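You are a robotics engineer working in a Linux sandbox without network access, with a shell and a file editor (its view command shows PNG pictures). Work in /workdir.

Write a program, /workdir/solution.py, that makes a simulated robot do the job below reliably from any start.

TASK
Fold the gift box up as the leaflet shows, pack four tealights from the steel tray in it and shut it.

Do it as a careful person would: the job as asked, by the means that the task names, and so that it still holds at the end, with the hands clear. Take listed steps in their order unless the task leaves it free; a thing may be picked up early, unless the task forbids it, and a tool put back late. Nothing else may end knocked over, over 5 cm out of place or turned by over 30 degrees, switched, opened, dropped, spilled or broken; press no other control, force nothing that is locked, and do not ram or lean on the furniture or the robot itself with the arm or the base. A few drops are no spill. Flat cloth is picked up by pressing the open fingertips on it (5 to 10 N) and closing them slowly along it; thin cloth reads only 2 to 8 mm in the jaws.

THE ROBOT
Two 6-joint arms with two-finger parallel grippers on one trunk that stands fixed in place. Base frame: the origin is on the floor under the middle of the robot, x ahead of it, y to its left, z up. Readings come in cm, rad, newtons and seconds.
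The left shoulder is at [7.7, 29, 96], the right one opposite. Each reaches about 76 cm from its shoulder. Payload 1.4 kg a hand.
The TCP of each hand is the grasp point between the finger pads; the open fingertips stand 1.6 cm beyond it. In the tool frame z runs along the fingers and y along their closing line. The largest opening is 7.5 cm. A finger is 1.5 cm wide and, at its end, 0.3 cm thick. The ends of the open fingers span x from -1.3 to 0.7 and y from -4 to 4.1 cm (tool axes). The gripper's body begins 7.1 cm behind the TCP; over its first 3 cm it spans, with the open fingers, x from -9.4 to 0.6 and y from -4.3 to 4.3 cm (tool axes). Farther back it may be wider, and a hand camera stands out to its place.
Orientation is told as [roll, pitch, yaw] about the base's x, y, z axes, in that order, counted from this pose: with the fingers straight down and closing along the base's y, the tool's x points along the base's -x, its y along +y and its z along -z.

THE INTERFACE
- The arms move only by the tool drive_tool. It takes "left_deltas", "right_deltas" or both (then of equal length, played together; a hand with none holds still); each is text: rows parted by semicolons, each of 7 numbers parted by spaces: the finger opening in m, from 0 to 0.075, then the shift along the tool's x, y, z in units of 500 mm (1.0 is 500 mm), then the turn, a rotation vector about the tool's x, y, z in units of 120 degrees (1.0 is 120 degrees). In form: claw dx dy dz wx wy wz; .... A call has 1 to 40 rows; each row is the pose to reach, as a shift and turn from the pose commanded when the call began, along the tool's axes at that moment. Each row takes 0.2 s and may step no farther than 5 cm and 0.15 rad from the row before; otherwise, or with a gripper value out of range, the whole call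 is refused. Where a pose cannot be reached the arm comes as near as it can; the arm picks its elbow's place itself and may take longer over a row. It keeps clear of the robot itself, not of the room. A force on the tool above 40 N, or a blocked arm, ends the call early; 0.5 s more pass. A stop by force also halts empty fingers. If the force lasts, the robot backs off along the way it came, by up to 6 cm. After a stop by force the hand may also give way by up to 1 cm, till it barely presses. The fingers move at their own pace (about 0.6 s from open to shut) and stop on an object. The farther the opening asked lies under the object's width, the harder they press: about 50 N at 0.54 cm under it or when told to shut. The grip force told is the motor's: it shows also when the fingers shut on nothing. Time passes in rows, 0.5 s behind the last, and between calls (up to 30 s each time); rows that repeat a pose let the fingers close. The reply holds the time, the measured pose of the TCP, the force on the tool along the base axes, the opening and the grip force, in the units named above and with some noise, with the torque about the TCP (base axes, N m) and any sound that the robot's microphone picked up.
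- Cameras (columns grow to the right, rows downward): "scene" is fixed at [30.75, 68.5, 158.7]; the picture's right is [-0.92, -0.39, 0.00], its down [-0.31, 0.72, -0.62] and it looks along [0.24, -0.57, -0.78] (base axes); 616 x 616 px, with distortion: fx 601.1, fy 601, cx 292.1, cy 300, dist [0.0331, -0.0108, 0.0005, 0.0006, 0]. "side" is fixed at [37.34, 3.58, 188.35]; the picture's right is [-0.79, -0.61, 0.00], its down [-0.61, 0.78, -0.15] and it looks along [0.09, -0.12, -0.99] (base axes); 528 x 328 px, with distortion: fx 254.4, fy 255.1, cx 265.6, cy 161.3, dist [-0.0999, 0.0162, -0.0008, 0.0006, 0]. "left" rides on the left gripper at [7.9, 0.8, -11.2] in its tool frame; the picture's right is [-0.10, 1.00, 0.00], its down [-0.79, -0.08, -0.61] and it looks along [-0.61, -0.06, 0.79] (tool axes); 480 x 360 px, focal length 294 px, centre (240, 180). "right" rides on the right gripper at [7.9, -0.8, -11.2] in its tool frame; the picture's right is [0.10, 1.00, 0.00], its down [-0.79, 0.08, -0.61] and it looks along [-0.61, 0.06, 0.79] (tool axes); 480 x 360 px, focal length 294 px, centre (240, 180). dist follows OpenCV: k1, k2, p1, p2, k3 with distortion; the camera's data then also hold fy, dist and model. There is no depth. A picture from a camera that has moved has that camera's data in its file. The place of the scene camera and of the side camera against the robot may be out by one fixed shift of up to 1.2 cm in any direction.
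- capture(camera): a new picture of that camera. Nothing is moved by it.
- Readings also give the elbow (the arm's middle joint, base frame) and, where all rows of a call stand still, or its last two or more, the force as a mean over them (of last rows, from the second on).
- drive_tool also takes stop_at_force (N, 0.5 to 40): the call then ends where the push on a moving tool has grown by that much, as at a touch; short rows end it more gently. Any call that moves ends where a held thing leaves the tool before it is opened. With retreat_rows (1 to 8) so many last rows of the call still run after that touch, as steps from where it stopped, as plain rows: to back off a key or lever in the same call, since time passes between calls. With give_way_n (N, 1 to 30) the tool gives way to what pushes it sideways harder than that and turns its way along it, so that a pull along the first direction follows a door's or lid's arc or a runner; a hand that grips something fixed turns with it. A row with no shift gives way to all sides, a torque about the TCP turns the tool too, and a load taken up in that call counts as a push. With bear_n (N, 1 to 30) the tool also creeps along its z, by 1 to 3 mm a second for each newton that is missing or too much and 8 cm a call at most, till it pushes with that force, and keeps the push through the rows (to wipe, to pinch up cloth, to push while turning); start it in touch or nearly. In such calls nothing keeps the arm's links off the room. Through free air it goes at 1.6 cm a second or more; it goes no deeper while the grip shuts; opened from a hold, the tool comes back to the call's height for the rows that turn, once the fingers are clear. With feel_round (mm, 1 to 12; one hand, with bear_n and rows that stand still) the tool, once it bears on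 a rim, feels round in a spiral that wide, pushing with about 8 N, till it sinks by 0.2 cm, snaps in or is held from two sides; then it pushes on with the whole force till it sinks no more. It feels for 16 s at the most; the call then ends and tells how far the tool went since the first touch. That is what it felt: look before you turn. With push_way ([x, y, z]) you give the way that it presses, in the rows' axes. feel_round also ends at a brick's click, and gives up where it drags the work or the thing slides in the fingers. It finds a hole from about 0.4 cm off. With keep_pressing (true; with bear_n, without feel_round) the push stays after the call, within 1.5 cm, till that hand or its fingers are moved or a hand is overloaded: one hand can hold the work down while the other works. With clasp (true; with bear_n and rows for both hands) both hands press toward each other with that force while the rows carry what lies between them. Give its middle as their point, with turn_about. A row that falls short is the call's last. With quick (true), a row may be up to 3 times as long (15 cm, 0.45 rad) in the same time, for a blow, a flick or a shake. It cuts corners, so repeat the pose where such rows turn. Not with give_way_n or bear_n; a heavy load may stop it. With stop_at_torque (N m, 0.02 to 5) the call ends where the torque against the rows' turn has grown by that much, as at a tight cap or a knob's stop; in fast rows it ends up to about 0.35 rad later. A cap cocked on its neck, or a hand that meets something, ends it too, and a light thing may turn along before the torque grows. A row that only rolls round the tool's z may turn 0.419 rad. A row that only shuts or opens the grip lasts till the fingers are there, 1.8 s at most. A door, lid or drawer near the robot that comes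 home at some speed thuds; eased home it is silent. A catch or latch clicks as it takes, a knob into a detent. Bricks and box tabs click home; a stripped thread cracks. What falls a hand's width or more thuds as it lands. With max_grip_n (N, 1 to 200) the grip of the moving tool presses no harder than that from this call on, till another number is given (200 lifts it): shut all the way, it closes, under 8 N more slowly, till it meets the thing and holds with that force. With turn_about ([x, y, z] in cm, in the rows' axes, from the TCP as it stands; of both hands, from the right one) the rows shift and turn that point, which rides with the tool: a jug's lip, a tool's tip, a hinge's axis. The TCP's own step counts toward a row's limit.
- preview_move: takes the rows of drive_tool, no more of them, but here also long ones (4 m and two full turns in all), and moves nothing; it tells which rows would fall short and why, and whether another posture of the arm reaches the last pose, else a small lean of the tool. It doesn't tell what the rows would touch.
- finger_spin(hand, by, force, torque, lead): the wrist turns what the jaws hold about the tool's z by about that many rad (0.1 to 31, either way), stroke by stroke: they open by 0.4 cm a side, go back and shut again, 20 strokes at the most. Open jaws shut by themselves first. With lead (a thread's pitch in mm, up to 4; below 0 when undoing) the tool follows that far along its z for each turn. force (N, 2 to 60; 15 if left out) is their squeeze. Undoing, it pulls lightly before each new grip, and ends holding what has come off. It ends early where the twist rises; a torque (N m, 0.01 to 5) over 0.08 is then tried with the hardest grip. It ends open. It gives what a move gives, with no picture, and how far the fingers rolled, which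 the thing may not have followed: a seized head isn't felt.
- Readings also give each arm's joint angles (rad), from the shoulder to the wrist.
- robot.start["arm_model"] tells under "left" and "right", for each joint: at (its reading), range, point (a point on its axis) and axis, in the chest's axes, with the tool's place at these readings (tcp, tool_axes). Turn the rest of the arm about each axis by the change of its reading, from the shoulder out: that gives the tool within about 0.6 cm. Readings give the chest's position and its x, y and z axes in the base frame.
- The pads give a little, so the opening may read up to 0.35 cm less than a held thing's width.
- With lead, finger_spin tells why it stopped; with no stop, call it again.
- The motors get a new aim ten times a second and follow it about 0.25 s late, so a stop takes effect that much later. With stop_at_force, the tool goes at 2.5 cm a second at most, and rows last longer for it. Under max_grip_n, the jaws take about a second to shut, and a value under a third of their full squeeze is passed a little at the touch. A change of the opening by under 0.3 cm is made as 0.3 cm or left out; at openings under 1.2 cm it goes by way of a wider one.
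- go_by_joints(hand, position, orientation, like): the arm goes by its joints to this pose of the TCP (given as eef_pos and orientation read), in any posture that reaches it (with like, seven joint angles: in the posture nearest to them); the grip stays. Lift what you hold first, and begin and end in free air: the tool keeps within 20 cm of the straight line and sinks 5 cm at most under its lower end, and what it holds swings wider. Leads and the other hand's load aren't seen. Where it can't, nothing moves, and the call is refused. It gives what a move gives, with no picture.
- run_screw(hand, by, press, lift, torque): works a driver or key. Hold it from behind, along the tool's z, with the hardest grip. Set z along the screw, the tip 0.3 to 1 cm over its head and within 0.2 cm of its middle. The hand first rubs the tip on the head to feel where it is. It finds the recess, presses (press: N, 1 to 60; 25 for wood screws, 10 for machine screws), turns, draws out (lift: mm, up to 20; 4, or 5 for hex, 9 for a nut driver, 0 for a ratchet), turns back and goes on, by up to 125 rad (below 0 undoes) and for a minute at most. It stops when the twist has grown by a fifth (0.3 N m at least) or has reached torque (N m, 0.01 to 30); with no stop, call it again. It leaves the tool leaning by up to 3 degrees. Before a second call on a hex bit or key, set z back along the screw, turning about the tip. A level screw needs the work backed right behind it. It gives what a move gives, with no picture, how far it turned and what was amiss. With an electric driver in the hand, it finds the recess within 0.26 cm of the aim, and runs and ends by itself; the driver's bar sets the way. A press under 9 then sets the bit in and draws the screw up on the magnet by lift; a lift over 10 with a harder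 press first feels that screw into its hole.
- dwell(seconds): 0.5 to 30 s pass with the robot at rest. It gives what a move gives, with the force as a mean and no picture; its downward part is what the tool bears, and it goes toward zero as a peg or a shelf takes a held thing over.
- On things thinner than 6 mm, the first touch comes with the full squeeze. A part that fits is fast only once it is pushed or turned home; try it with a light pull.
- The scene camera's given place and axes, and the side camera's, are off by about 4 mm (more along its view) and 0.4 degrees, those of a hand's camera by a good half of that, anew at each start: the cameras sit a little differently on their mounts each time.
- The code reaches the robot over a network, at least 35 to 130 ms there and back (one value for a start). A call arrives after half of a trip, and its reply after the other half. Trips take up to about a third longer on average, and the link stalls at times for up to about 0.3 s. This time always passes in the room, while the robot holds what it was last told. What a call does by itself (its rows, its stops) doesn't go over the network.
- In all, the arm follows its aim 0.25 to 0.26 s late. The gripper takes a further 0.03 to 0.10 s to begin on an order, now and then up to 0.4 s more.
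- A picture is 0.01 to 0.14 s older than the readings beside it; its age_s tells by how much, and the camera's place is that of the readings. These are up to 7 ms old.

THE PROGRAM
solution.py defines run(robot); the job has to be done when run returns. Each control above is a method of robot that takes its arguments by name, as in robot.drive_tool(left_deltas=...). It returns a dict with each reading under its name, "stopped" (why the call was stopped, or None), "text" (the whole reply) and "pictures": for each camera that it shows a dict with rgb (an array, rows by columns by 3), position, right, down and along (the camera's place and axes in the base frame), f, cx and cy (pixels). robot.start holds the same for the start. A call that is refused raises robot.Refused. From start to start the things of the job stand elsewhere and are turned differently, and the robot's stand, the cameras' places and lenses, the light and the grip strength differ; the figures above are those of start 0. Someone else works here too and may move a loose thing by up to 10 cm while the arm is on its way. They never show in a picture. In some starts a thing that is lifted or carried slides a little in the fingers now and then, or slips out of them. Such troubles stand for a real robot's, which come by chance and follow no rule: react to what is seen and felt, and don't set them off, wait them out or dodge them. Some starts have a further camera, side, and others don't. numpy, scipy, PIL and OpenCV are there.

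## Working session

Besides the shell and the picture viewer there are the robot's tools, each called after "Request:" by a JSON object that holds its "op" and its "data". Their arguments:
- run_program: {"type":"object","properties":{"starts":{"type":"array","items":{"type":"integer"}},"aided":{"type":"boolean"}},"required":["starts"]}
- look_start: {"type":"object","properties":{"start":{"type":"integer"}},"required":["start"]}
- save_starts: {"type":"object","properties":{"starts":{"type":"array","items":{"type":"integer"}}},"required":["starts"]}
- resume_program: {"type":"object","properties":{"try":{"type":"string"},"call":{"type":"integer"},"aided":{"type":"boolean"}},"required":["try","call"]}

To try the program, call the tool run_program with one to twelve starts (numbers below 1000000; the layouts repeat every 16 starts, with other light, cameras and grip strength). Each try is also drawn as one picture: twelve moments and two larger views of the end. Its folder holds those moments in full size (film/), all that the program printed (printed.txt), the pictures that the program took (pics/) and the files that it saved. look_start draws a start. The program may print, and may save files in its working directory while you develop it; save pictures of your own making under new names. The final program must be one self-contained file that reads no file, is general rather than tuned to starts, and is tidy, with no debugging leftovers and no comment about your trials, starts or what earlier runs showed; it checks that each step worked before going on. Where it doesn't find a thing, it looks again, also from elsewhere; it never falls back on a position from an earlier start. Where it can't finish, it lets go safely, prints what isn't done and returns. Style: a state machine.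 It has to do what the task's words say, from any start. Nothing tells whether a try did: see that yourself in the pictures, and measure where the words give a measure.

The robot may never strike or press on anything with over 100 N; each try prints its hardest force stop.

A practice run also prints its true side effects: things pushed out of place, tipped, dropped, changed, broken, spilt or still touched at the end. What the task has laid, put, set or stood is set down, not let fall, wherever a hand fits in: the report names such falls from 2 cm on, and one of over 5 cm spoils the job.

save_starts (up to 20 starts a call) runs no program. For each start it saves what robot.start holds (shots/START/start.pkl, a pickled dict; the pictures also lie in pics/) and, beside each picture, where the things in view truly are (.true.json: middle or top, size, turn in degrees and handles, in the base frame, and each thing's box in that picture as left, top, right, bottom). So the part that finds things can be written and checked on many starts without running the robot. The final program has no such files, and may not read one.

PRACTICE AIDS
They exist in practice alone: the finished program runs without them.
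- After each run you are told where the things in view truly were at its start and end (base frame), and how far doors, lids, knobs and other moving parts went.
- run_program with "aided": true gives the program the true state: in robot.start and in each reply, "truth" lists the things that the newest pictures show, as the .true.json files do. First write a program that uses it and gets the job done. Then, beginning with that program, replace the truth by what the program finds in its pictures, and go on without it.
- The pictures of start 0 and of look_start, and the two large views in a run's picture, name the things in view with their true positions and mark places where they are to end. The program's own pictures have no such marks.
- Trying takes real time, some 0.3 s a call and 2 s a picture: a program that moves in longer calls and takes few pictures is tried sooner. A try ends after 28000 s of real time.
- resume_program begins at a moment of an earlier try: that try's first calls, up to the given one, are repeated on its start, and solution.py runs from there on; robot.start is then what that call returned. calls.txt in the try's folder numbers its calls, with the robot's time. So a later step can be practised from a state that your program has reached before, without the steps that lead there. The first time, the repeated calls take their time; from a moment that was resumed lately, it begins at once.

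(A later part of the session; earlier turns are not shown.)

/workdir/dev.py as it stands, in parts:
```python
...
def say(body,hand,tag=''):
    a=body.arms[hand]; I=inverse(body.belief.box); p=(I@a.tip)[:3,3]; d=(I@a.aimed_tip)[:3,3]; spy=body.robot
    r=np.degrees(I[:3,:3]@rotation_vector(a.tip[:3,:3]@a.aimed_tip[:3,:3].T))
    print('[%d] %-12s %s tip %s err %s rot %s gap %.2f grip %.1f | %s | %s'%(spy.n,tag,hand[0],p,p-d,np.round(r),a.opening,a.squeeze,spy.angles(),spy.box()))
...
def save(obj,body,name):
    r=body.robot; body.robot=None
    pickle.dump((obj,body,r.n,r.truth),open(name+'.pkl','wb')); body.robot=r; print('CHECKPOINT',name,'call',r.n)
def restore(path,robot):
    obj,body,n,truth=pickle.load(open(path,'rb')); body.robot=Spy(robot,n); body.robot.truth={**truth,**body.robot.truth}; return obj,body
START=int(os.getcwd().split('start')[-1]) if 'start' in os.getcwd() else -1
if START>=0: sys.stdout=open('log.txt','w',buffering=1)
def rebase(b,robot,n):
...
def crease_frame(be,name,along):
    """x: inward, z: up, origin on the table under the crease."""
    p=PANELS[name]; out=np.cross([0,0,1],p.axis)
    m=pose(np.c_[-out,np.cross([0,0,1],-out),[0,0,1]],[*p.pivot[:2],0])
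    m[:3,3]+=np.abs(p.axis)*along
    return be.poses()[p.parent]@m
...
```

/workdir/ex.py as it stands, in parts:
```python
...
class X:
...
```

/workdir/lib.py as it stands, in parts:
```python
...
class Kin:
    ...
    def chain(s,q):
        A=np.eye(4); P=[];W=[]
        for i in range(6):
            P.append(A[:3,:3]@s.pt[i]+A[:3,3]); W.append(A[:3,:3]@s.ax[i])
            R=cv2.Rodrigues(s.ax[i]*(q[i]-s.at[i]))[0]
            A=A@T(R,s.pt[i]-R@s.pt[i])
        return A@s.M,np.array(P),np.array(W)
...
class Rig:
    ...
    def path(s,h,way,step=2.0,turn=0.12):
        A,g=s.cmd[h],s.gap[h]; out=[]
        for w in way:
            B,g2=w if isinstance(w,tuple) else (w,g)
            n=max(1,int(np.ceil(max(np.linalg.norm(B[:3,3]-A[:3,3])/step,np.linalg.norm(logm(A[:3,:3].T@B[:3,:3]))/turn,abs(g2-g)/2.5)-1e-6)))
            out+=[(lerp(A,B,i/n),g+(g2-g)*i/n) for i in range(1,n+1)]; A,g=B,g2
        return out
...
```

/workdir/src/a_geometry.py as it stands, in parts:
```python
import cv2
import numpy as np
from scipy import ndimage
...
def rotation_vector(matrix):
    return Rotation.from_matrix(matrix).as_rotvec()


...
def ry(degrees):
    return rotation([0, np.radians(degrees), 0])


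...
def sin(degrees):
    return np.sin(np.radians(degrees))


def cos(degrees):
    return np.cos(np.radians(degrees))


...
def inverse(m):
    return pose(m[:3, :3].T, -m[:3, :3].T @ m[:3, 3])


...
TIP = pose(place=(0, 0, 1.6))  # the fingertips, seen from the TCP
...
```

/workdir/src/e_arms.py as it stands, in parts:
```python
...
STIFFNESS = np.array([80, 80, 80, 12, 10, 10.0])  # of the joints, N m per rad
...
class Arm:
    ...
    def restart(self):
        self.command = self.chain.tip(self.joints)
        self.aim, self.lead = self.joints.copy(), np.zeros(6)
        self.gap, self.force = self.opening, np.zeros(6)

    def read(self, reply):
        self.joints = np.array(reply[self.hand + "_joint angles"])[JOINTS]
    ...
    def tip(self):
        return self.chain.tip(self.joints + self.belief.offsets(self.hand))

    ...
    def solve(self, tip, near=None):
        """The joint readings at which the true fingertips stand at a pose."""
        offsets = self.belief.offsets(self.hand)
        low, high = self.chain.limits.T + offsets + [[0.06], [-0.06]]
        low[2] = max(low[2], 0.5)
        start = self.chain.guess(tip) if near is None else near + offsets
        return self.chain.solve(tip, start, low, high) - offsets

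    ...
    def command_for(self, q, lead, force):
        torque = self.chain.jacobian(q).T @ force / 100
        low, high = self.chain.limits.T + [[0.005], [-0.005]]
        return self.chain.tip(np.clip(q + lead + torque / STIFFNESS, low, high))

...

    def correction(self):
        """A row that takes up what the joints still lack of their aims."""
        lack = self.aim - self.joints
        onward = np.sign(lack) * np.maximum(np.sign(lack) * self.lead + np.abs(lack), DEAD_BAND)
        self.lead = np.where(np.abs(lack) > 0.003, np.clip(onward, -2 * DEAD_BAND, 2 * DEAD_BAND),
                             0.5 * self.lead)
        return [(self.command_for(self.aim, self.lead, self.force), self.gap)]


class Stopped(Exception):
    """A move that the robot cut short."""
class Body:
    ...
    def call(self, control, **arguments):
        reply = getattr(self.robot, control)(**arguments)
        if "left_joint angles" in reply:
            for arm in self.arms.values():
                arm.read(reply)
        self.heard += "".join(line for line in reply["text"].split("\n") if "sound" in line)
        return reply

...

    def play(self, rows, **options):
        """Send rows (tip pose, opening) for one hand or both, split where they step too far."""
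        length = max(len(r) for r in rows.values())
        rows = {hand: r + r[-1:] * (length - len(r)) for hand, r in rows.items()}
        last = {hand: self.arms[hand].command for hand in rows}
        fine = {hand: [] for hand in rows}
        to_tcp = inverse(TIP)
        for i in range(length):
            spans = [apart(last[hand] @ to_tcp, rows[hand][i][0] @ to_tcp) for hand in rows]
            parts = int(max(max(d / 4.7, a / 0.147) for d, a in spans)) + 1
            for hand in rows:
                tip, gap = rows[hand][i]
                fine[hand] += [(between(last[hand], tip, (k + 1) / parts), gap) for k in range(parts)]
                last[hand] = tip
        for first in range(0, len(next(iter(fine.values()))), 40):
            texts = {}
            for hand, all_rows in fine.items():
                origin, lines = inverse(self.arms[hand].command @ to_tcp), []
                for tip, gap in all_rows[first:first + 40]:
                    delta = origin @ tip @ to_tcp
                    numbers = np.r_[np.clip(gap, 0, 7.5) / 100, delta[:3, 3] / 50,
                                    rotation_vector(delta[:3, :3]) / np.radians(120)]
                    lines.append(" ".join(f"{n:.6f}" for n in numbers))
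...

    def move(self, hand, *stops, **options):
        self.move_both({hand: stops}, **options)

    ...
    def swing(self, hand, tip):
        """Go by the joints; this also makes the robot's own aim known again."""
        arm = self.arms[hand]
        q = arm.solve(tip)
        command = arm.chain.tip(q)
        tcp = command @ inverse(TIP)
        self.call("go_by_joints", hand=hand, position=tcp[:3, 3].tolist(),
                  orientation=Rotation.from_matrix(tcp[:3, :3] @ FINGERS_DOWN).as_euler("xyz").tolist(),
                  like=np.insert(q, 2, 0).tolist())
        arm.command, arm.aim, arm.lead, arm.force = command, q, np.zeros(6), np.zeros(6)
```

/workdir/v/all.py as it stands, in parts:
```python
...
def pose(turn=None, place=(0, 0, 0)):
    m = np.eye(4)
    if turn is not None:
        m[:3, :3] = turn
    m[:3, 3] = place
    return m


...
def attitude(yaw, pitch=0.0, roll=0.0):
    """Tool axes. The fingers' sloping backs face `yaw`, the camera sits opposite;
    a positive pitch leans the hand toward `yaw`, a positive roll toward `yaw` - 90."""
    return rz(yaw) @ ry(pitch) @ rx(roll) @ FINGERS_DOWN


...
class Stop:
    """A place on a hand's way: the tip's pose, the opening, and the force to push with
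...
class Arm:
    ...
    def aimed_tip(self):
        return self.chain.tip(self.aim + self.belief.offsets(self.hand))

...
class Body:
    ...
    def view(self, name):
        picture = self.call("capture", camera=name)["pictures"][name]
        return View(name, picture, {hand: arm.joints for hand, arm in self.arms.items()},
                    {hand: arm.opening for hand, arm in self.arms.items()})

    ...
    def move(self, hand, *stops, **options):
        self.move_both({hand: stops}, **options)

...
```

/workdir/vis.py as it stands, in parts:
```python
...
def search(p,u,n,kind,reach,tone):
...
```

View /workdir/v/z.png

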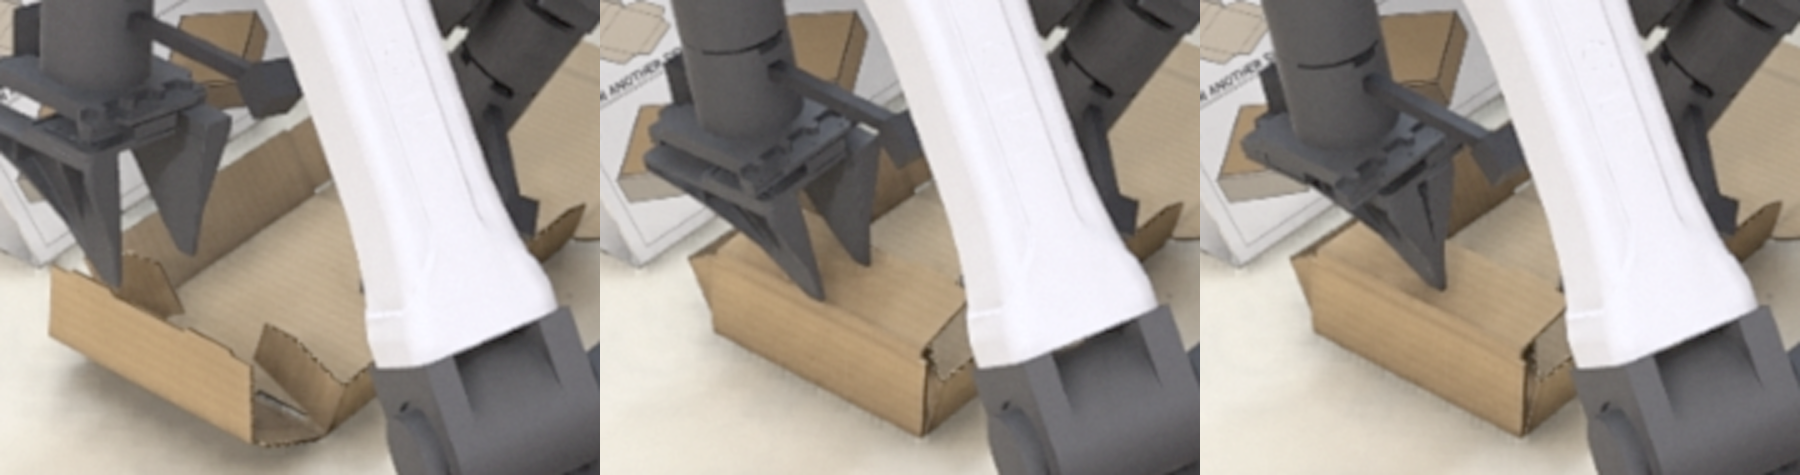

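```bash
cd /workdir; cat > solution.py <<'E'
import sys; sys.path.insert(0,'/workdir')
from ex import *
def run(robot):
    (yaw,),b=restore('/workdir/runs/027_start4/front.pkl',robot); b.robot.n+=1; x=X(b); be=b.belief; a=b.arms[L]
    C=crease_frame(be,'front',0); side=np.sign(attitude(yaw)[0,1])
    def F(t,xz,g=0): # outer tip at xz
        return C@pose(ry(t)@attitude(yaw),[xz[0]+g/2*cos(t),0,xz[1]-g/2*sin(t)])
    def two(o,i,f=(0,0),v=1):
        d=np.subtract(i,o); g=np.hypot(*d); return Stop(F(-np.degrees(np.arctan2(d[1],d[0])),o,g),g,C[:3,:3]@[f[0],0,f[1]],v,0)
    def u(A): return np.array([-cos(A),sin(A)])
    def tips(th,phi,h,s,lift=0):
        r=max(4,(phi-73)*0.69); o=[0,0.13]+h*u(th)+0.13*u(th-90)
        i=[0,0.13]+4.77*u(th)+0.68*u(th+r)+s*u(th+phi)+(0.13+lift)*u(th+phi-90); return o,i
    st=F(-40,(-5.3,0.8),7.5)
    b.move(L,Stop(a.aimed_tip,7.5),Stop(st@pose(place=(0,0,-7))),Stop(st,speed=1.5),max_grip_n=25); say(b,L,'start')
    arc=lambda A,t,h: Stop(F(t,[0,0.13]+h*u(A)+0.13*u(A-90),7.5),None,C[:3,:3]@[2*sin(A),0,2*cos(A)],1,-side*3.75)
    b.move(L,*[arc(A,-40,4.0) for A in (18,30,45)],arc(60,-45,3.7),arc(78,-55,3.3)); say(b,L,'78')
    for th,phi,h,s,lift,f in ((78,70,3.3,3.8,0.8,(2,0)),(78,85,3.2,3.8,0,(2,-1)),(78,100,3.1,3.8,0,(1.5,-3)),(78,115,3.0,3.8,0,(1.5,-5)),(80,130,2.8,3.8,0,(1.5,-7)),(82,145,2.4,3.8,0,(2,-7)),(85,160,2.0,3.8,0,(2,-7)),(88,175,1.6,3.8,0,(2,-7))):
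        b.move(L,two(*tips(th,phi,h,s,lift),f)); say(b,L,'%d %d'%(th,phi))
        if phi==130: b.view('scene')
    b.move(L,Stop(a.aimed_tip,0,[0,0,-5]),Stop(a.aimed_tip,0,[0,0,-5]),max_grip_n=50); say(b,L,'squeeze')
    save((yaw,),b,'squeezed')
    b.view('scene')
    b.move(L,Stop(a.aimed_tip,2.5),Stop(a.aimed_tip,6)); say(b,L,'open')
    b.move(L,Stop(a.aimed_tip@pose(place=(0,0,-8)),6)); b.view(L); say(b,L,'up'); print(b.heard)
    save((yaw,),b,'end')
E
```

```text
(no output)
```

Request:
{"op": "resume_program", "data": {"try": "027_start4", "call": 299, "aided": true}}

```text
start 4: the program crashed; ended at 550 s after 4 calls; force stops 0; side effects: gift is still touched; gift front is still touched; gift inner is still touched; picture: runs/030_start4/film.png
truly, at the start (base frame, cm): gift box middle [36.0, 14.0, 74.1], turned -172.0 degrees; tealight middle [29.7, -34.6, 75.4], turned 81.0 degrees; gift box inside top [36.0, 13.8, 74.3], turned -172.0 degrees; tealight middle [41.8, -36.0, 75.4], turned 61.0 degrees; tealight middle [35.9, -29.2, 75.4], turned 101.0 degrees; tealight middle [35.6, -41.4, 75.4], turned 41.0 degrees; steel tray middle [35.7, -35.3, 74.6], turned -139.0 degrees; gift box right lid wing middle [29.5, -9.1, 74.1], turned to 0.0 degrees (shut 90.0, open 0.0); gift box right back ear middle [27.1, 1.6, 74.1], turned to 0.0 degrees (shut 90.0, open 0.0); gift box lid middle [39.0, -7.5, 74.1], turned to 0.0 degrees (shut 90.0, open 0.0); gift box back wall middle [37.5, 3.0, 74.1], turned to -0.0 degrees (shut 90.0, open 0.0); gift box right side middle [25.5, 12.5, 74.1], turned to 0.0 degrees (shut 90.0, open 0.0); gift box lid flap middle [40.4, -17.5, 74.1], turned to 0.0 degrees (shut 90.0, open 0.0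); gift box left lid wing middle [48.5, -6.5, 74.1], turned to 0.0 degrees (shut 90.0, open 0.0); gift box left back ear middle [47.9, 4.5, 74.1], turned to 0.0 degrees (shut 90.0, open 0.0); gift box right front ear middle [24.0, 23.6, 74.1], turned to -0.0 degrees (shut 90.0, open 0.0)
truly, at the end (base frame, cm): gift box middle [41.0, 10.7, 74.1], turned -176.0 degrees; tealight middle [29.7, -34.6, 75.4], turned 81.0 degrees; gift box inside top [41.0, 10.6, 74.3], turned -176.0 degrees; tealight middle [41.8, -36.0, 75.4], turned 61.0 degrees; tealight middle [35.9, -29.2, 75.4], turned 101.0 degrees; tealight middle [35.6, -41.4, 75.4], turned 41.0 degrees; gift box inner wall middle [40.2, 20.7, 79.4], turned to 99.0 degrees (shut 90.0, open 0.0); gift box wall top middle [40.1, 22.6, 78.1], turned to 5.1 degrees (shut 90.0, open 0.0); gift box front wall middle [40.2, 20.9, 76.0], turned to 50.0 degrees (shut 90.0, open 0.0); gift box right front ear middle [34.0, 18.4, 77.5], turned to 93.5 degrees (shut 90.0, open 0.0); gift box left front ear middle [47.0, 19.2, 77.6], turned to 96.4 degrees (shut 90.0, open 0.0); gift box right side middle [31.9, 10.1, 76.4], turned to 67.5 degrees (shut 90.0, open 0.0); gift box back wall middle [41.8, -0.3, 74.1], turned to 0.0 degrees (shut 90.0, open 0.0); gift box right back ear middle [32.7, -0.9, 76.4], turned to 0.1 degrees (shut 90.0, open 0.0); gift box left side middle [50.2, 11.4, 76.3], turned to 63.2 degrees (shut 90.0, open 0.0); gift box left back ear middle [51.0, 0.4, 76.3], turned to -0.0 degrees (shut 90.0, open 0.0)
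truly, parts that move: gift box right lid wing turns from 90 (shut) to 0 (open) degrees: 0 at the start, 0 to 0 on the way, 0 at the end; gift box right back ear turns from 90 (shut) to 0 (open) degrees: 0 at the start, 0 to 0.1 on the way, 0.1 at the end; gift box lid turns from 90 (shut) to 0 (open) degrees: 0 at the start, 0 to 0 on the way, 0 at the end; gift box back wall turns from 90 (shut) to 0 (open) degrees: -0 at the start, -0 to -0 on the way, 0 at the end; gift box right side turns from 90 (shut) to 0 (open) degrees: 0 at the start, 0 to 67.5 on the way, 67.5 at the end; gift box lid flap turns from 90 (shut) to 0 (open) degrees: 0 at the start, 0 to 0 on the way, 0 at the end; gift box left lid wing turns from 90 (shut) to 0 (open) degrees: 0 at the start, 0 to 0 on the way, 0 at the end; gift box left back ear turns from 90 (shut) to 0 (open) degrees: 0 at the start, 0 to 0 on the way, -0 at the end
Traceback (most recent call last):
  File "solution.py", line 19, in run
    b.move(L,two(*tips(th,phi,h,s,lift),f)); say(b,L,'%d %d'%(th,phi))
    ~~~~~~^^^^^^^^^^^^^^^^^^^^^^^^^^^^^^^^^
  File "/workdir/v/all.py", line 730, in move
    self.move_both({hand: stops}, **options)
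    ~~~~~~~~~~~~~~^^^^^^^^^^^^^^^^^^^^^^^^^^
  File "/workdir/v/all.py", line 733, in move_both
    self.play({hand: self.arms[hand].commands(self.arms[hand].steps(stops))
    ~~~~~~~~~^^^^^^^^^^^^^^^^^^^^^^^^^^^^^^^^^^^^^^^^^^^^^^^^^^^^^^^^^^^^^^
  File "/workdir/v/all.py", line 723, in play
    raise Stopped(reply["stopped"])
dev.Stopped: stopped in row 4 (left hand): the held thing left the tool; the commanded pose is now the measured one
```

```bash
cd /workdir; D=$(ls -d runs/*|tail -1); cat $D/log.txt; ls $D/pics
```

```text
[300] start        l tip [  0.34 -11.28   3.05] err [ 0.34 -0.2  -0.16] rot [-0. -1. -0.] gap 7.51 grip 0.0 | front=31.3 inner=65.9 fe-=96.4 s-=63.2 fe+=93.5 s+=67.5 rim=4.0 | [40.9, 10.7, 74.1] -176 tilt 0
[301] 78           l tip [ 0.18 -8.06  5.71] err [ 0.18 -0.75 -0.69] rot [-2. -0.  0.] gap 7.51 grip 0.6 | front=61.6 inner=65.9 fe-=96.4 s-=63.2 fe+=93.5 s+=67.5 rim=4.0 | [41.0, 10.7, 74.1] -176 tilt 0
[302] 78 70        l tip [ 0.22 -8.95  4.88] err [ 0.22 -0.71 -0.92] rot [-3. -1. -0.] gap 5.75 grip 8.4 | front=56.1 inner=74.7 fe-=96.4 s-=63.2 fe+=93.5 s+=67.5 rim=1.9 | [41.0, 10.7, 74.1] -176 tilt 0
   [303] !! ['stopped in row 4 (left hand): the held thing left the tool; the commanded pose is now the measured one']
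349_scene.json
349_scene.png
```

```bash
cd /workdir; python3 - <<'E'
import re
s=open('src/e_arms.py').read()
s=s.replace('''        self.gap, self.force = self.opening, np.zeros(6)

    def read''','''        self.gap, self.force, self.extra = self.opening, np.zeros(6), np.zeros(6)

    def read''')
s=s.replace('''torque = self.chain.jacobian(q).T @ force / 100''','''torque = self.chain.jacobian(q).T @ (force + self.extra) / 100''')
s=s.replace('''    def correction(self):''','''    def insist(self, limit, gain=0.8):
        """Push harder from now on, by what would take up the tip's lag."""
        jacobian = self.chain.jacobian(self.joints)[:3]
        softness = jacobian / STIFFNESS @ jacobian.T / 100
        extra = self.extra[:3] + gain * np.linalg.solve(softness, (self.aimed_tip - self.tip)[:3, 3])
        self.extra[:3] = extra * min(1, limit / np.linalg.norm(extra))

    def correction(self):''')
old=s[s.index("        for first in range(0, len(next(iter(fine.values()))), 40):"):s.index("    def move(self, hand")]
new='''        done, count = 0, len(next(iter(fine.values())))
        while done < count:
            reply = self.call("drive_tool", **options, **{
                hand + "_deltas": self.arms[hand].text_for(fine[hand][done:done + 40])
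                for hand in fine})
            stop = reply["stopped"] or ("out of reach" if "short by" in reply["text"] else "")
            if through and "held thing left" in stop:
                done += int(re.search(r"row (\\d+)", stop)[1])
                for hand in fine:
                    self.arms[hand].command = self.arms[hand].chain.tip(self.arms[hand].joints)
                    fine[hand] = fine[hand][min(done, count - 1):]
                return self.play(fine, through, **options)
            if stop:
                for hand in fine:
                    self.arms[hand].restart()
                raise Stopped(stop)
            done += 40

'''
s=s.replace(old,new).replace("def play(self, rows, **options):","def play(self, rows, through=True, **options):")
s=s.replace('''    def insist(self''','''    def text_for(self, rows):
        """The rows (tip pose, opening) as drive_tool takes them."""
        origin, lines = TIP @ inverse(self.command), []
        for self.command, gap in rows:
            delta = origin @ self.command @ inverse(TIP)
            numbers = np.r_[np.clip(gap, 0, 7.5) / 100, delta[:3, 3] / 50,
                            rotation_vector(delta[:3, :3]) / np.radians(120)]
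            lines.append(" ".join(f"{n:.6f}" for n in numbers))
        return "; ".join(lines)

    def insist(self''',1)
s=s.replace("arm.command, arm.aim, arm.lead, arm.force = command, q, np.zeros(6), np.zeros(6)","arm.command, arm.aim = command, q\n        arm.lead, arm.force, arm.extra = np.zeros((3, 6))")
open('src/e_arms.py','w').write(s)
s=open('src/a_geometry.py').read()
s=s.replace("import cv2\n","import re\n\nimport cv2\n",1); open('src/a_geometry.py','w').write(s)
s=open('dev.py').read()
s=s.replace("body.robot.truth={**truth,**body.robot.truth}; return","body.robot.truth={**truth,**body.robot.truth}\n    for a in body.arms.values(): a.__dict__.setdefault('extra',np.zeros(6))\n    return")
open('dev.py','w').write(s)
E
cat > solution.py <<'E'
import sys; sys.path.insert(0,'/workdir')
from ex import *
def run(robot):
    (yaw,),b=restore('/workdir/runs/027_start4/front.pkl',robot); b.robot.n+=1; x=X(b); be=b.belief; a=b.arms[L]
    C=crease_frame(be,'front',0); side=np.sign(attitude(yaw)[0,1])
    def F(t,xz,g=0): # outer tip at xz
        return C@pose(ry(t)@attitude(yaw),[xz[0]+g/2*cos(t),0,xz[1]-g/2*sin(t)])
    def u(A): return np.array([-cos(A),sin(A)])
    def tips(th,phi,t,depth=0.9):
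        r=max(4,(phi-73)*0.69); E=[0,0.13]+4.77*u(th)+0.68*u(th+r)+4.7*u(th+phi)
        i=E+depth*np.array([sin(t),-cos(t)]); n=u(th-90); c=np.array([cos(t),sin(t)])
        g=((i-[0,0.13])@n-0.13)/(c@n); return i-g*c,g
    st=F(-40,(-5.3,0.8),7.5)
    b.move(L,Stop(a.aimed_tip,7.5),Stop(st@pose(place=(0,0,-7))),Stop(st,speed=1.5),max_grip_n=12); say(b,L,'start')
    arc=lambda A,t,h: Stop(F(t,[0,0.13]+h*u(A)+0.13*u(A-90),7.5),None,C[:3,:3]@[*(0.33*(0.45*A+6.6)/h*u(A+90))[[0]],0,0.33*(0.45*A+6.6)/h*u(A+90)[1]],1,-side*3.75)
    b.move(L,*[arc(A,-40,4.0) for A in (18,30,45)],arc(60,-40,3.8),arc(80,-38,3.5)); say(b,L,'80')
    for k in range(2):
        a.insist(4); b.move(L,arc(82,-38,3.5)); say(b,L,'insist %s'%a.extra[:3])
    for th,phi,t,f,open_ in ((82,70,38,(4,0),1),(82,70,38,(4,0),0),(82,85,32,(3,-2),0),(82,100,26,(3,-5),0),(82,115,20,(2,-7),0),(83,130,14,(2,-8),0),(85,145,8,(2,-8),0),(87,160,5,(2,-8),0),(88,175,3,(2,-6),0)):
        o,g=tips(th,phi,t); o[1]=max(o[1],0.6); gg=g+0.5 if open_ else g
        b.move(L,Stop(F(-t,o,gg),gg if open_ else max(0,g-0.6),C[:3,:3]@[f[0],0,f[1]],1)); say(b,L,'%d %.1f %.1f'%(phi,o[1],g)); a.insist(6,0.5)
        if phi==130: b.view('scene')
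    print(a.extra)
    b.move(L,Stop(a.aimed_tip,0,[0,0,-5]),Stop(a.aimed_tip,0,[0,0,-5]),max_grip_n=50); say(b,L,'squeeze')
    save((yaw,),b,'squeezed')
    b.view('scene'); a.extra[:]=0
    b.move(L,Stop(a.aimed_tip,2.5),Stop(a.aimed_tip,6)); say(b,L,'open')
    b.move(L,Stop(a.aimed_tip@pose(place=(0,0,-8)),6)); b.view(L); say(b,L,'up'); print(b.heard)
    save((yaw,),b,'end')
E
```

```text
(no output)
```

Request:
{"op": "resume_program", "data": {"try": "027_start4", "call": 299, "aided": true}}

```text
start 4: the program ran to its end; ended at 561 s after 19 calls; force stops 0; side effects: gift is still touched; picture: runs/031_start4/film.png
truly, at the start (base frame, cm): gift box middle [36.0, 14.0, 74.1], turned -172.0 degrees; tealight middle [29.7, -34.6, 75.4], turned 81.0 degrees; gift box inside top [36.0, 13.8, 74.3], turned -172.0 degrees; tealight middle [41.8, -36.0, 75.4], turned 61.0 degrees; tealight middle [35.9, -29.2, 75.4], turned 101.0 degrees; tealight middle [35.6, -41.4, 75.4], turned 41.0 degrees; steel tray middle [35.7, -35.3, 74.6], turned -139.0 degrees; gift box right lid wing middle [29.5, -9.1, 74.1], turned to 0.0 degrees (shut 90.0, open 0.0); gift box right back ear middle [27.1, 1.6, 74.1], turned to 0.0 degrees (shut 90.0, open 0.0); gift box lid middle [39.0, -7.5, 74.1], turned to 0.0 degrees (shut 90.0, open 0.0); gift box back wall middle [37.5, 3.0, 74.1], turned to -0.0 degrees (shut 90.0, open 0.0); gift box right side middle [25.5, 12.5, 74.1], turned to 0.0 degrees (shut 90.0, open 0.0); gift box lid flap middle [40.4, -17.5, 74.1], turned to 0.0 degrees (shut 90.0, open 0.0); gift box left lid wing middle [48.5, -6.5, 74.1], turned to 0.0 degrees (shut 90.0, open 0.0); gift box left back ear middle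 [47.9, 4.5, 74.1], turned to 0.0 degrees (shut 90.0, open 0.0); gift box right front ear middle [24.0, 23.6, 74.1], turned to -0.0 degrees (shut 90.0, open 0.0)
truly, at the end (base frame, cm): gift box middle [41.0, 10.7, 74.1], turned -176.0 degrees; tealight middle [29.7, -34.6, 75.4], turned 81.0 degrees; gift box inside top [41.0, 10.6, 74.3], turned -176.0 degrees; tealight middle [41.8, -36.0, 75.4], turned 61.0 degrees; tealight middle [35.9, -29.2, 75.4], turned 101.0 degrees; tealight middle [35.6, -41.4, 75.4], turned 41.0 degrees; gift box inner wall middle [40.2, 21.1, 80.4], turned to 72.2 degrees (shut 90.0, open 0.0); gift box wall top middle [40.1, 22.4, 78.3], turned to 2.3 degrees (shut 90.0, open 0.0); gift box right side middle [32.2, 10.1, 76.5], turned to 73.3 degrees (shut 90.0, open 0.0); gift box back wall middle [41.8, -0.3, 74.1], turned to 0.0 degrees (shut 90.0, open 0.0); gift box front wall middle [40.3, 20.8, 76.1], turned to 53.5 degrees (shut 90.0, open 0.0); gift box right front ear middle [34.4, 18.4, 77.3], turned to 94.0 degrees (shut 90.0, open 0.0); gift box left front ear middle [46.7, 19.2, 77.4], turned to 96.4 degrees (shut 90.0, open 0.0); gift box right back ear middle [33.0, -0.9, 76.4], turned to 0.1 degrees (shut 90.0, open 0.0); gift box left side middle [50.0, 11.4, 76.4], turned to 68.5 degrees (shut 90.0, open 0.0); gift box left back ear middle [50.8, 0.4, 76.4], turned to -0.0 degrees (shut 90.0, open 0.0)
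truly, parts that move: gift box right lid wing turns from 90 (shut) to 0 (open) degrees: 0 at the start, 0 to 0 on the way, 0 at the end; gift box right back ear turns from 90 (shut) to 0 (open) degrees: 0 at the start, 0 to 0.1 on the way, 0.1 at the end; gift box lid turns from 90 (shut) to 0 (open) degrees: 0 at the start, 0 to 0 on the way, 0 at the end; gift box back wall turns from 90 (shut) to 0 (open) degrees: -0 at the start, -0 to -0 on the way, 0 at the end; gift box right side turns from 90 (shut) to 0 (open) degrees: 0 at the start, 0 to 75.6 on the way, 73.3 at the end; gift box lid flap turns from 90 (shut) to 0 (open) degrees: 0 at the start, 0 to 0 on the way, 0 at the end; gift box left lid wing turns from 90 (shut) to 0 (open) degrees: 0 at the start, 0 to 0 on the way, 0 at the end; gift box left back ear turns from 90 (shut) to 0 (open) degrees: 0 at the start, 0 to 0 on the way, -0 at the end
```

```bash
cd /workdir; D=$(ls -d runs/*|tail -1); cat $D/log.txt; ls $D/pics
```

```text
[300] start        l tip [  0.4  -11.26   3.05] err [ 0.4  -0.18 -0.16] rot [-0. -1.  0.] gap 7.51 grip 0.0 | front=31.3 inner=65.9 fe-=96.4 s-=63.2 fe+=93.5 s+=67.5 rim=4.0 | [40.9, 10.7, 74.1] -176 tilt 0
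[301] 80           l tip [ 0.19 -6.17  6.08] err [0.19 0.26 0.21] rot [ 1. -1.  0.] gap 7.51 grip 0.6 | front=84.1 inner=65.9 fe-=97.4 s-=63.2 fe+=93.9 s+=67.5 rim=3.4 | [41.0, 10.7, 74.1] -176 tilt 0
[302] insist [ 0.22  0.45 -0.32] l tip [ 0.16 -6.18  6.06] err [0.16 0.13 0.17] rot [ 1. -1.  0.] gap 7.51 grip 0.0 | front=84.1 inner=65.9 fe-=97.4 s-=63.2 fe+=93.9 s+=67.5 rim=3.4 | [41.0, 10.7, 74.1] -176 tilt 0
[303] insist [ 0.47  0.53 -0.74] l tip [ 0.16 -6.18  6.06] err [0.16 0.13 0.17] rot [ 1. -1.  0.] gap 7.51 grip 0.1 | front=84.2 inner=65.9 fe-=97.4 s-=63.2 fe+=93.9 s+=67.5 rim=3.4 | [41.0, 10.7, 74.1] -176 tilt 0
[304] 70 3.4 5.8   l tip [ 0.15 -6.42  5.47] err [0.15 0.34 0.07] rot [ 0.  0. -0.] gap 6.36 grip 0.2 | front=87.8 inner=64.2 fe-=101.7 s-=63.2 fe+=98.3 s+=67.6 rim=2.3 | [41.0, 10.7, 74.1] -176 tilt 0
[305] 70 3.4 5.8   l tip [ 0.12 -6.98  5.13] err [ 0.12 -0.03 -0.11] rot [-0.  0. -0.] gap 5.47 grip 12.9 | front=82.8 inner=73.7 fe-=97.7 s-=63.3 fe+=94.3 s+=67.6 | [41.0, 10.7, 74.1] -176 tilt 0
[306] 85 2.8 5.8   l tip [ 0.06 -6.71  4.94] err [ 0.06 -0.01  0.64] rot [ 2. -0. -1.] gap 5.47 grip 12.1 | front=86.2 inner=74.5 fe-=103.5 s-=64.1 fe+=99.4 s+=68.1 | [41.0, 10.7, 74.1] -176 tilt 0
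[307] 100 2.1 5.5  l tip [ 0.1  -6.3   4.67] err [0.1  0.28 1.33] rot [ 3. -1. -1.] gap 5.47 grip 13.2 | front=91.5 inner=75.0 fe-=112.3 s-=65.9 fe+=107.8 s+=69.6 rim=-0.7 | [41.0, 10.7, 74.1] -176 tilt 0
[308] 115 1.6 5.0  l tip [ 0.1  -5.9   4.29] err [0.1  0.72 1.88] rot [ 3. -1. -0.] gap 5.47 grip 13.5 | front=96.9 inner=75.6 fe-=121.5 s-=68.8 fe+=116.5 s+=72.0 rim=-1.0 | [41.0, 10.7, 74.1] -176 tilt 0
[309] 130 1.0 4.3  l tip [ 0.09 -5.79  4.03] err [0.09 1.01 2.55] rot [ 4. -1.  0.] gap 5.47 grip 13.1 | front=97.0 inner=75.7 fe-=122.5 s-=69.3 fe+=117.3 s+=72.4 | [41.0, 10.7, 74.1] -176 tilt 0
[311] 145 0.6 3.4  l tip [ 0.02 -5.84  3.05] err [0.02 1.28 2.21] rot [ 3. -1. -0.] gap 5.51 grip 14.2 | front=96.4 inner=76.5 fe-=122.9 s-=69.9 fe+=118.0 s+=72.8 rim=0.7 | [41.0, 10.7, 74.1] -176 tilt 0
[312] 160 0.6 2.4  l tip [-0.05 -5.95  2.48] err [-0.05  1.64  1.78] rot [ 4. -0. -0.] gap 5.44 grip 10.3 | front=95.6 inner=78.5 fe-=123.5 s-=71.0 fe+=117.0 s+=73.8 rim=1.4 | [41.0, 10.7, 74.1] -176 tilt 0
[313] 175 0.6 1.2  l tip [-0.18 -6.08  2.4 ] err [-0.18  2.08  1.77] rot [ 5. -0. -0.] gap 5.44 grip 9.2 | front=95.9 inner=78.8 fe-=124.8 s-=71.7 fe+=118.1 s+=74.4 rim=1.8 | [41.0, 10.7, 74.1] -176 tilt 0
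[ 0.44  1.11 -5.88  0.    0.    0.  ]
[314] squeeze      l tip [-0.23 -6.61  2.31] err [-0.23  1.55  1.68] rot [ 4.  0. -0.] gap 4.96 grip 43.4 | front=90.6 inner=91.4 fe-=123.4 s-=73.3 fe+=115.0 s+=75.5 rim=-3.0 | [41.0, 10.7, 74.1] -176 tilt 0
CHECKPOINT squeezed call 314
[316] open         l tip [-0.11 -7.76  1.65] err [-0.11  0.4   1.01] rot [0. 0. 0.] gap 5.98 grip 0.2 | front=67.6 inner=72.3 fe-=96.4 s-=68.5 fe+=94.0 s+=73.3 rim=2.2 | [41.0, 10.7, 74.1] -176 tilt 0
[318] up           l tip [-0.   -8.37  8.35] err [-0.    0.21 -0.27] rot [ 0.  0. -1.] gap 5.98 grip 0.0 | front=53.5 inner=72.2 fe-=96.4 s-=68.5 fe+=94.0 s+=73.3 rim=2.3 | [41.0, 10.7, 74.1] -176 tilt 0

CHECKPOINT end call 318
349_scene.json
349_scene.png
360_scene.json
360_scene.png
365_scene.json
365_scene.png
368_left.json
368_left.png
```

```bash
cd /workdir; ls runs; for r in 019 020 021 022 024; do echo == $r; cut -c1-420 runs/${r}_start4/log.txt | head -30; done
```

```text
002_start2
003_start0
004_start9
005_start4
006_start10
006_start4
007_start4
008_start20
008_start36
008_start4
009_start4
010_start4
011_start4
012_start4
013_start4
014_start4
015_start4
016_start4
017_start4
018_start4
019_start4
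020_start4
021_start4
022_start4
023_start4
024_start4
025_start4
026_start4
027_start4
028_start4
029_start4
030_start4
031_start4
== 019
[11] look left  127/163 box [36.6  13.73] -171.3 table 74.00 | 
[13] look left  62/158 box [36.57 13.7 ] -171.3 table 73.98 | 
side- yaw 90 d 2.25: down 0.0(g7.48 N0 t-2.4 x2.49 z0.01 P18)
   catch 0.3(g7.11 N17 t-2.6 x2.44 z-0.13 P26)
   0:0.4(g7.11 N16 t-2.5 x2.44 z-0.19 P29)
   6:7.4(g7.11 N16 t2.1 x2.55 z-0.18 P30)
   12:13.4(g7.04 N17 t6.0 x2.58 z-0.18 P29)
   15:16.2(g7.00 N16 t7.8 x2.60 z-0.13 P29)
   18:19.8(g6.97 N17 t10.1 x2.64 z-0.17 P28)
   22:24.4(g6.90 N16 t13.3 x2.64 z-0.12 P29)
   27:29.8(g6.83 N18 t16.8 x2.67 z-0.14 P30)
   33:34.8(g6.12 N11 t22.0 x2.10 z-0.27 P28)
   40:14.4(g4.73 N0 t27.4 x1.11 z-0.16 P22) 
   -> rest 14.4 [35.4, 13.7, 74.2] -171 tilt 0
[30] look left  70/150 box [36.14 13.72] -170.5 table 73.99 | s-=14~2
[33] look left  64/91 box [36.5  13.94] -170.2 table 73.99 | s-=14~1
[35] look left  48/79 box [36.48 13.81] -170.2 table 73.99 | s-=14~1
rim yaw 90 d 1.64: down 0.1(g7.48 N0 t-1.5 x1.41 z-0.19 P13)
   catch 0.3(g6.63 N17 t-1.8 x1.38 z-0.24 P23)
   0:0.3(g6.63 N17 t-1.4 x1.16 z-0.32 P26)
   6:3.7(g6.63 N16 t3.3 x1.32 z-0.44 P31)
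   12:7.3(g6.56 N17 t8.7 x1.37 z-0.46 P30)
   15:9.0(g6.53 N16 t11.2 x1.36 z-0.45 P30)
   18:10.7(g6.49 N18 t13.7 x1.36 z-0.45 P30)
   22:13.1(g6.46 N16 t17.3 x1.48 z-0.38 P30)
   27:13.4(g6.09 N11 t21.8 x1.31 z-0.25 P30)
   33:13.2(g5.37 N8 t27.4 x0.74 z-0.19 P27) 
   -> rest 0.6 [35.3, 13.7, 74.2] -171 tilt 0
[52] look left  46/76 box [35.93 13.97] -170.7 table 73.99 | s-=13~1
[55] look left  88/157 box [36.01 13.65] -170.6 table 73.99 | s-=13~1
== 020
   [25] !! stopped in row 1 (left hand): the force on the tool passed its limit at 41 N (the readings are from after the stop); the commanded pose is now the measured one ['stops so far: 1, the hardest at 41 N', 'stopped in row 1 (left hand): the force on the tool passed its limit at 41 N (the readings are from after the stop); the commanded pose is now the measured one']
[0.9, -2.4, 4.0]
left side- yaw 90 rate 2:  P44 F[-1.6, 0.9, 39.6] d9.9 a0.11 dq[ 0.    0.2   0.09 -0.18 -0.09  0.01]
    STOP at 46 dq [ 0.    0.21  0.09 -0.19 -0.1   0.01] stopped in row 1 (left hand): the force on the tool passed its limit at 41 N (th
   [26] !! None ['stops so far: 1, the hardest at 41 N']
   [27] !! None ['stops so far: 1, the hardest at 41 N']
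   [28] !! None ['stops so far: 1, the hardest at 41 N']
   [29] !! None ['stops so far: 1, the hardest at 41 N']
   [30] !! None ['stops so far: 1, the hardest at 41 N']
   [31] !! None ['stops so far: 1, the hardest at 41 N']
   [32] !! None ['stops so far: 1, the hardest at 41 N']
   [33] !! None ['stops so far: 1, the hardest at 41 N']
   [34] !! None ['stops so far: 1, the hardest at 41 N']
   [35] !! None ['stops so far: 1, the hardest at 41 N']
   [36] !! None ['stops so far: 1, the hardest at 41 N']
   [37] !! None ['stops so far: 1, the hardest at 41 N']
   [38] !! None ['stops so far: 1, the hardest at 41 N']
   [39] !! None ['stops so far: 1, the hardest at 41 N']
   [40] !! None ['stops so far: 1, the hardest at 41 N']
   [41] !! None ['stops so far: 1, the hardest at 41 N']
   [42] !! stopped in row 1 (left hand): the arm was blocked (hand on something outside); the commanded pose is now the measured one ['stops so far: 2, the hardest at 41 N', 'stopped in row 1 (left hand): the arm was blocked (hand on something outside); the commanded pose is now the measured one']
[-0.8, -1.3, 4.7]
left side+ yaw -90 rate 2:  P42 F[-1.9, 0.4, 37.5] d5.8 a0.19 dq[ 0.    0.14  0.07 -0.12 -0.17 -0.02]
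    STOP at 44 dq [ 0.    0.15  0.07 -0.13 -0.18 -0.02] stopped in row 1 (left hand): the arm was blocked (hand on something outside); t
   [43] !! None ['stops so far: 2, the hardest at 41 N']
   [44] !! None ['stops so far: 2, the hardest at 41 N']
   [45] !! None ['stops so far: 2, the hardest at 41 N']
   [46] !! None ['stops so far: 2, the hardest at 41 N']
   [47] !! None ['stops so far: 2, the hardest at 41 N']
   [48] !! None ['stops so far: 2, the hardest at 41 N']
== 021
[11] look left  127/163 box [36.59 13.72] -171.3 table 74.00 | 
[13] look left  78/162 box [36.8 13.5] -171.4 table 74.00 | 
side- yaw 90 a0 0 d 2.25: down 0(g7.48 N0 t-2 x2.4 P19) catch 0(g7.00 N17 t-2 x2.4 P23) 16(g6.94 N11 t8 x2.7 P27) 38(g6.36 N8 t23 x2.5 P23) 
   -> rest s-=14.0 [35.8, 13.9, 74.2] -172 tilt 0
[26] look left  74/159 box [36.76 13.55] -171.1 table 74.00 | s-=14~2
side- yaw 90 a0 14 d 2.09: down 14(g7.28 N0 t-2 x2.0 P20) catch 14(g6.36 N15 t-2 x1.9 P24) 19(g6.32 N13 t2 x2.1 P26) 29(g5.95 N7 t9 x2.0 P26) 39(g5.75 N8 t17 x2.0 P26) 48(g5.58 N0 t23 x2.1 P26) 56(g5.27 N0 t30 x2.1 P26) 58(g4.79 N8 t35 x1.8 P25) 56(g4.52 N8 t36 x1.7 P28) 50(g4.52 N9 t31 x1.6 P26) 39(g4.56 N10 t21 x1.5 P25) hold 38(g4.56 N10 t20 x1.6 P26) hold 38(g4.56 N9 t20 x1.6 P26) 
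   -> rest s-=28.3 [35.3, 13.7, 74.2] -172 tilt 0
[48] look left  98/155 box [35.79 13.72] -170.7 table 74.01 | s-=28~2
[50] look left  60/145 box [35.71 13.63] -171.0 table 74.01 | s-=28~2
side+ yaw -90 a0 0 d 2.25: down 0(g7.48 N0 t-1 x1.9 P18) catch 0(g6.63 N16 t-1 x1.9 P23) 16(g6.56 N11 t10 x1.8 P29) 39(g6.09 N9 t26 x1.9 P28) 
   -> rest s-=28.3 s+=14.4 [35.3, 13.7, 74.2] -172 tilt 0
[63] look left  59/145 box [35.53 13.69] -170.6 table 74.01 | s+=14~2 s-=28~2
side+ yaw -90 a0 14 d 2.10: down 14(g7.28 N0 t-1 x1.6 P18) catch 14(g6.05 N16 t-0 x1.4 P24) 20(g6.02 N14 t3 x1.3 P29) 30(g5.92 N7 t11 x1.4 P30) 40(g5.78 N0 t18 x1.5 P30) 50(g5.54 N4 t26 x1.6 P29) 48(g5.07 N9 t27 x1.3 P30) 50(g5.03 N7 t29 x1.4 P31) 45(g5.07 N10 t25 x1.3 P29) 43(g5.10 N11 t23 x1.4 P28) hold 42(g5.10 N11 t22 x1.4 P29) hold 42(g5.07 N10 t22 x1.5 P29) 
   -> rest s-=28.2 s+=24.2 [35.6, 13.8, 74.2] -171 tilt 0
CHECKPOINT end call 81
== 022
[83] look left  111/149 box [35.91 14.06] -170.1 table 74.01 | s+=24~2 s-=28~2
[85] look left  55/142 box [36.2  13.87] -169.9 table 74.01 | s+=24~2 s-=28~2
side+ yaw -90 a0 24 d 2.37: down 24(g7.45 N0 t-1 x2.0 P18) catch 24(g6.43 N12 t-1 x1.8 P25) 42(g6.12 N8 t10 x1.8 P29) 63(g5.51 N8 t24 x2.0 P30) 71(g4.62 N6 t32 x1.6 P28) 70(g4.22 N7 t35 x1.2 P30) 
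   -> rest s-=28.1 s+=36.5 [36.2, 13.8, 74.1] -171 tilt 0
[99] look left  57/139 box [36.71 13.83] -170.6 table 74.01 | s+=36~2 s-=28~2
side+ yaw -90 a0 36 d 2.80: down 36(g7.24 N0 t-1 x2.2 P18) catch 41(g5.85 N4 t-1 x2.1 P24) 54(g5.61 N0 t9 x2.0 P30) 74(g4.90 N0 t21 x2.1 P30) 95(g3.81 N0 t31 x2.2 P30) 117(g1.94 N0 t31 x2.1 P28) 123(g1.67 N1 t31 x2.2 P29) hold 124(g1.67 N0 t32 x2.2 P28) hold 124(g1.67 N0 t32 x2.2 P28) 
   -> rest s-=28.1 s+=73.1 [36.1, 13.8, 74.2] -171 tilt 0
[117] look left  91/157 box [36.84 13.72] -170.8 table 74.01 | s+=72~1 s-=27~2
[119] look left  64/148 box [36.95 13.6 ] -170.7 table 74.01 | s+=73~2 s-=28~2
side- yaw 90 a0 28 d 2.51: down 28(g7.34 N0 t-2 x2.6 P18) catch 29(g6.46 N11 t-2 x2.4 P25) 45(g5.88 N9 t8 x2.5 P25) 64(g5.27 N5 t21 x2.6 P26) 79(g4.45 N0 t33 x2.4 P25) 101(g3.16 N0 t39 x2.3 P27) 115(g1.97 N0 t40 x2.3 P28) hold 116(g1.94 N0 t40 x2.3 P27) hold 116(g1.94 N0 t40 x2.3 P27) 
   -> rest s-=68.4 s+=72.9 [35.9, 13.7, 74.2] -171 tilt 0
CHECKPOINT end call 134
== 024
[192] look left  69/100 box [36.81 13.99] -170.3 table 74.01 | s+=73~2 s-=69~1
[193] pressed      l tip [0.34 0.05 0.02] err [ 0.34  0.05 -0.18] rot [-0. -0. -0.] gap 7.00 grip 0.0 | inner=12.8 s-=68.3 s+=72.9 rim=1.1 | [36.0, 13.9, 74.1] -171 tilt 0
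dragged to [40.96 12.38 73.98] -179.94584443666278 [39.1, 12.5, 74.1] -173 tilt 0 [-5.9, 0.5, 8.1]
[196] look left  67/98 box [39.87 12.46] -172.5 table 74.01 | s+=73~2 s-=69~1
[39.1, 12.5, 74.2] -173 tilt 0
[199] look right  85/192 box [40.17 12.83] -172.2 table 74.00 | s+=73~1 s-=70~1
[201] holding      r tip [ 0.8  18.09  0.85] err [0.8  0.09 0.65] rot [ 1. -1.  1.] gap 0.00 grip 0.1 | inner=12.8? s-=68.1? s+=72.8? rim=1.1 | [39.1, 12.5, 74.2] -173 tilt 0
[204] look left  73/85 box [40.33 12.76] -172.0 table 74.00 | inner=12~2 s+=73~1 s-=68~2
[208] 45           l tip [  7.46 -12.1    2.34] err [ 1.14 -0.33 -0.26] rot [-1. -2. -0.] gap 0.00 grip 45.3 | inner=12.8 s-=68.1? fe+=24.5 s+=91.5 rim=1.1 | [39.1, 12.5, 74.2] -173 tilt 0
[209] 106          l tip [ 5.55 -8.42  2.34] err [ 0.89 -0.62 -0.26] rot [-1. -2. -0.] gap 0.00 grip 45.2 | inner=12.8 s-=68.1? fe+=109.6 s+=91.0 rim=1.1 | [39.1, 12.5, 74.2] -173 tilt 0
[210] 168          l tip [ 7.09 -4.7   2.45] err [-0.1  -0.31 -0.15] rot [-1.  0.  0.] gap 0.00 grip 45.5 | inner=12.8? s-=68.1? fe+=157.6 s+=67.8 rim=1.1 | [39.1, 12.5, 74.2] -173 tilt 0
[212] held         l tip [ 7.07 -4.17  2.74] err [-0.12  0.22  0.14] rot [ 0. -0. -0.] gap 0.00 grip 45.2 | inner=12.8? s-=68.1? fe+=157.9 s+=67.7 rim=1.1 | [39.1, 12.5, 74.2] -173 tilt 0
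[214] rest         l tip [ 4.59 -6.21  8.81] err [-0.31  0.22  0.21] rot [ 0.  1. -0.] gap 0.00 grip 45.2 | inner=12.8? s-=68.1? fe+=94.2 s+=67.5 rim=1.1 | [39.1, 12.5, 74.2] -173 tilt 0
[216] look left  70/91 box [40.11 12.83] -172.0 table 74.00 | inner=13~2 s+=68~2 fe+=94~1 s-=68~1
[221] 45           l tip [ -7.17 -11.94   2.52] err [-0.6  -0.17 -0.08] rot [0. 1. 1.] gap 0.00 grip 45.6 | inner=12.8 fe-=36.4 s-=68.1? fe+=94.2? s+=67.5? rim=1.1 | [39.1, 12.5, 74.2] -173 tilt 0
[222] 106          l tip [-5.02 -8.1   2.52] err [-0.05 -0.3  -0.08] rot [-0. -0.  1.] gap 0.00 grip 45.9 | inner=12.8 fe-=104.3 s-=77.5 fe+=94.0 s+=67.5? rim=1.1 | [39.1, 12.5, 74.2] -173 tilt 0
[223] 168          l tip [-7.14 -4.78  2.58] err [ 0.28 -0.42 -0.02] rot [-0. -1.  0.] gap 0.00 grip 45.2 | inner=12.8? fe-=154.2 s-=61.4 fe+=94.0? s+=67.5? rim=1.1 | [39.1, 12.5, 74.2] -173 tilt 0
[227] held         l tip [-7.65 -4.21  2.62] err [-0.23  0.15  0.02] rot [ 0.  1. -0.] gap 0.00 grip 45.2 | inner=12.8? fe-=161.0 s-=61.4 fe+=94.0? s+=67.5? rim=1.1 | [39.1, 12.5, 74.2] -173 tilt 0
[229] rest         l tip [-5.36 -6.12  8.44] err [-0.16  0.31 -0.16] rot [ 0.  0. -0.] gap 0.00 grip 44.7 | inner=12.8? fe-=96.8 s-=61.3 fe+=94.0 s+=67.5? rim=1.1? | [39.1, 12.5, 74.2] -173 tilt 0
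CHECKPOINT ears call 232
```

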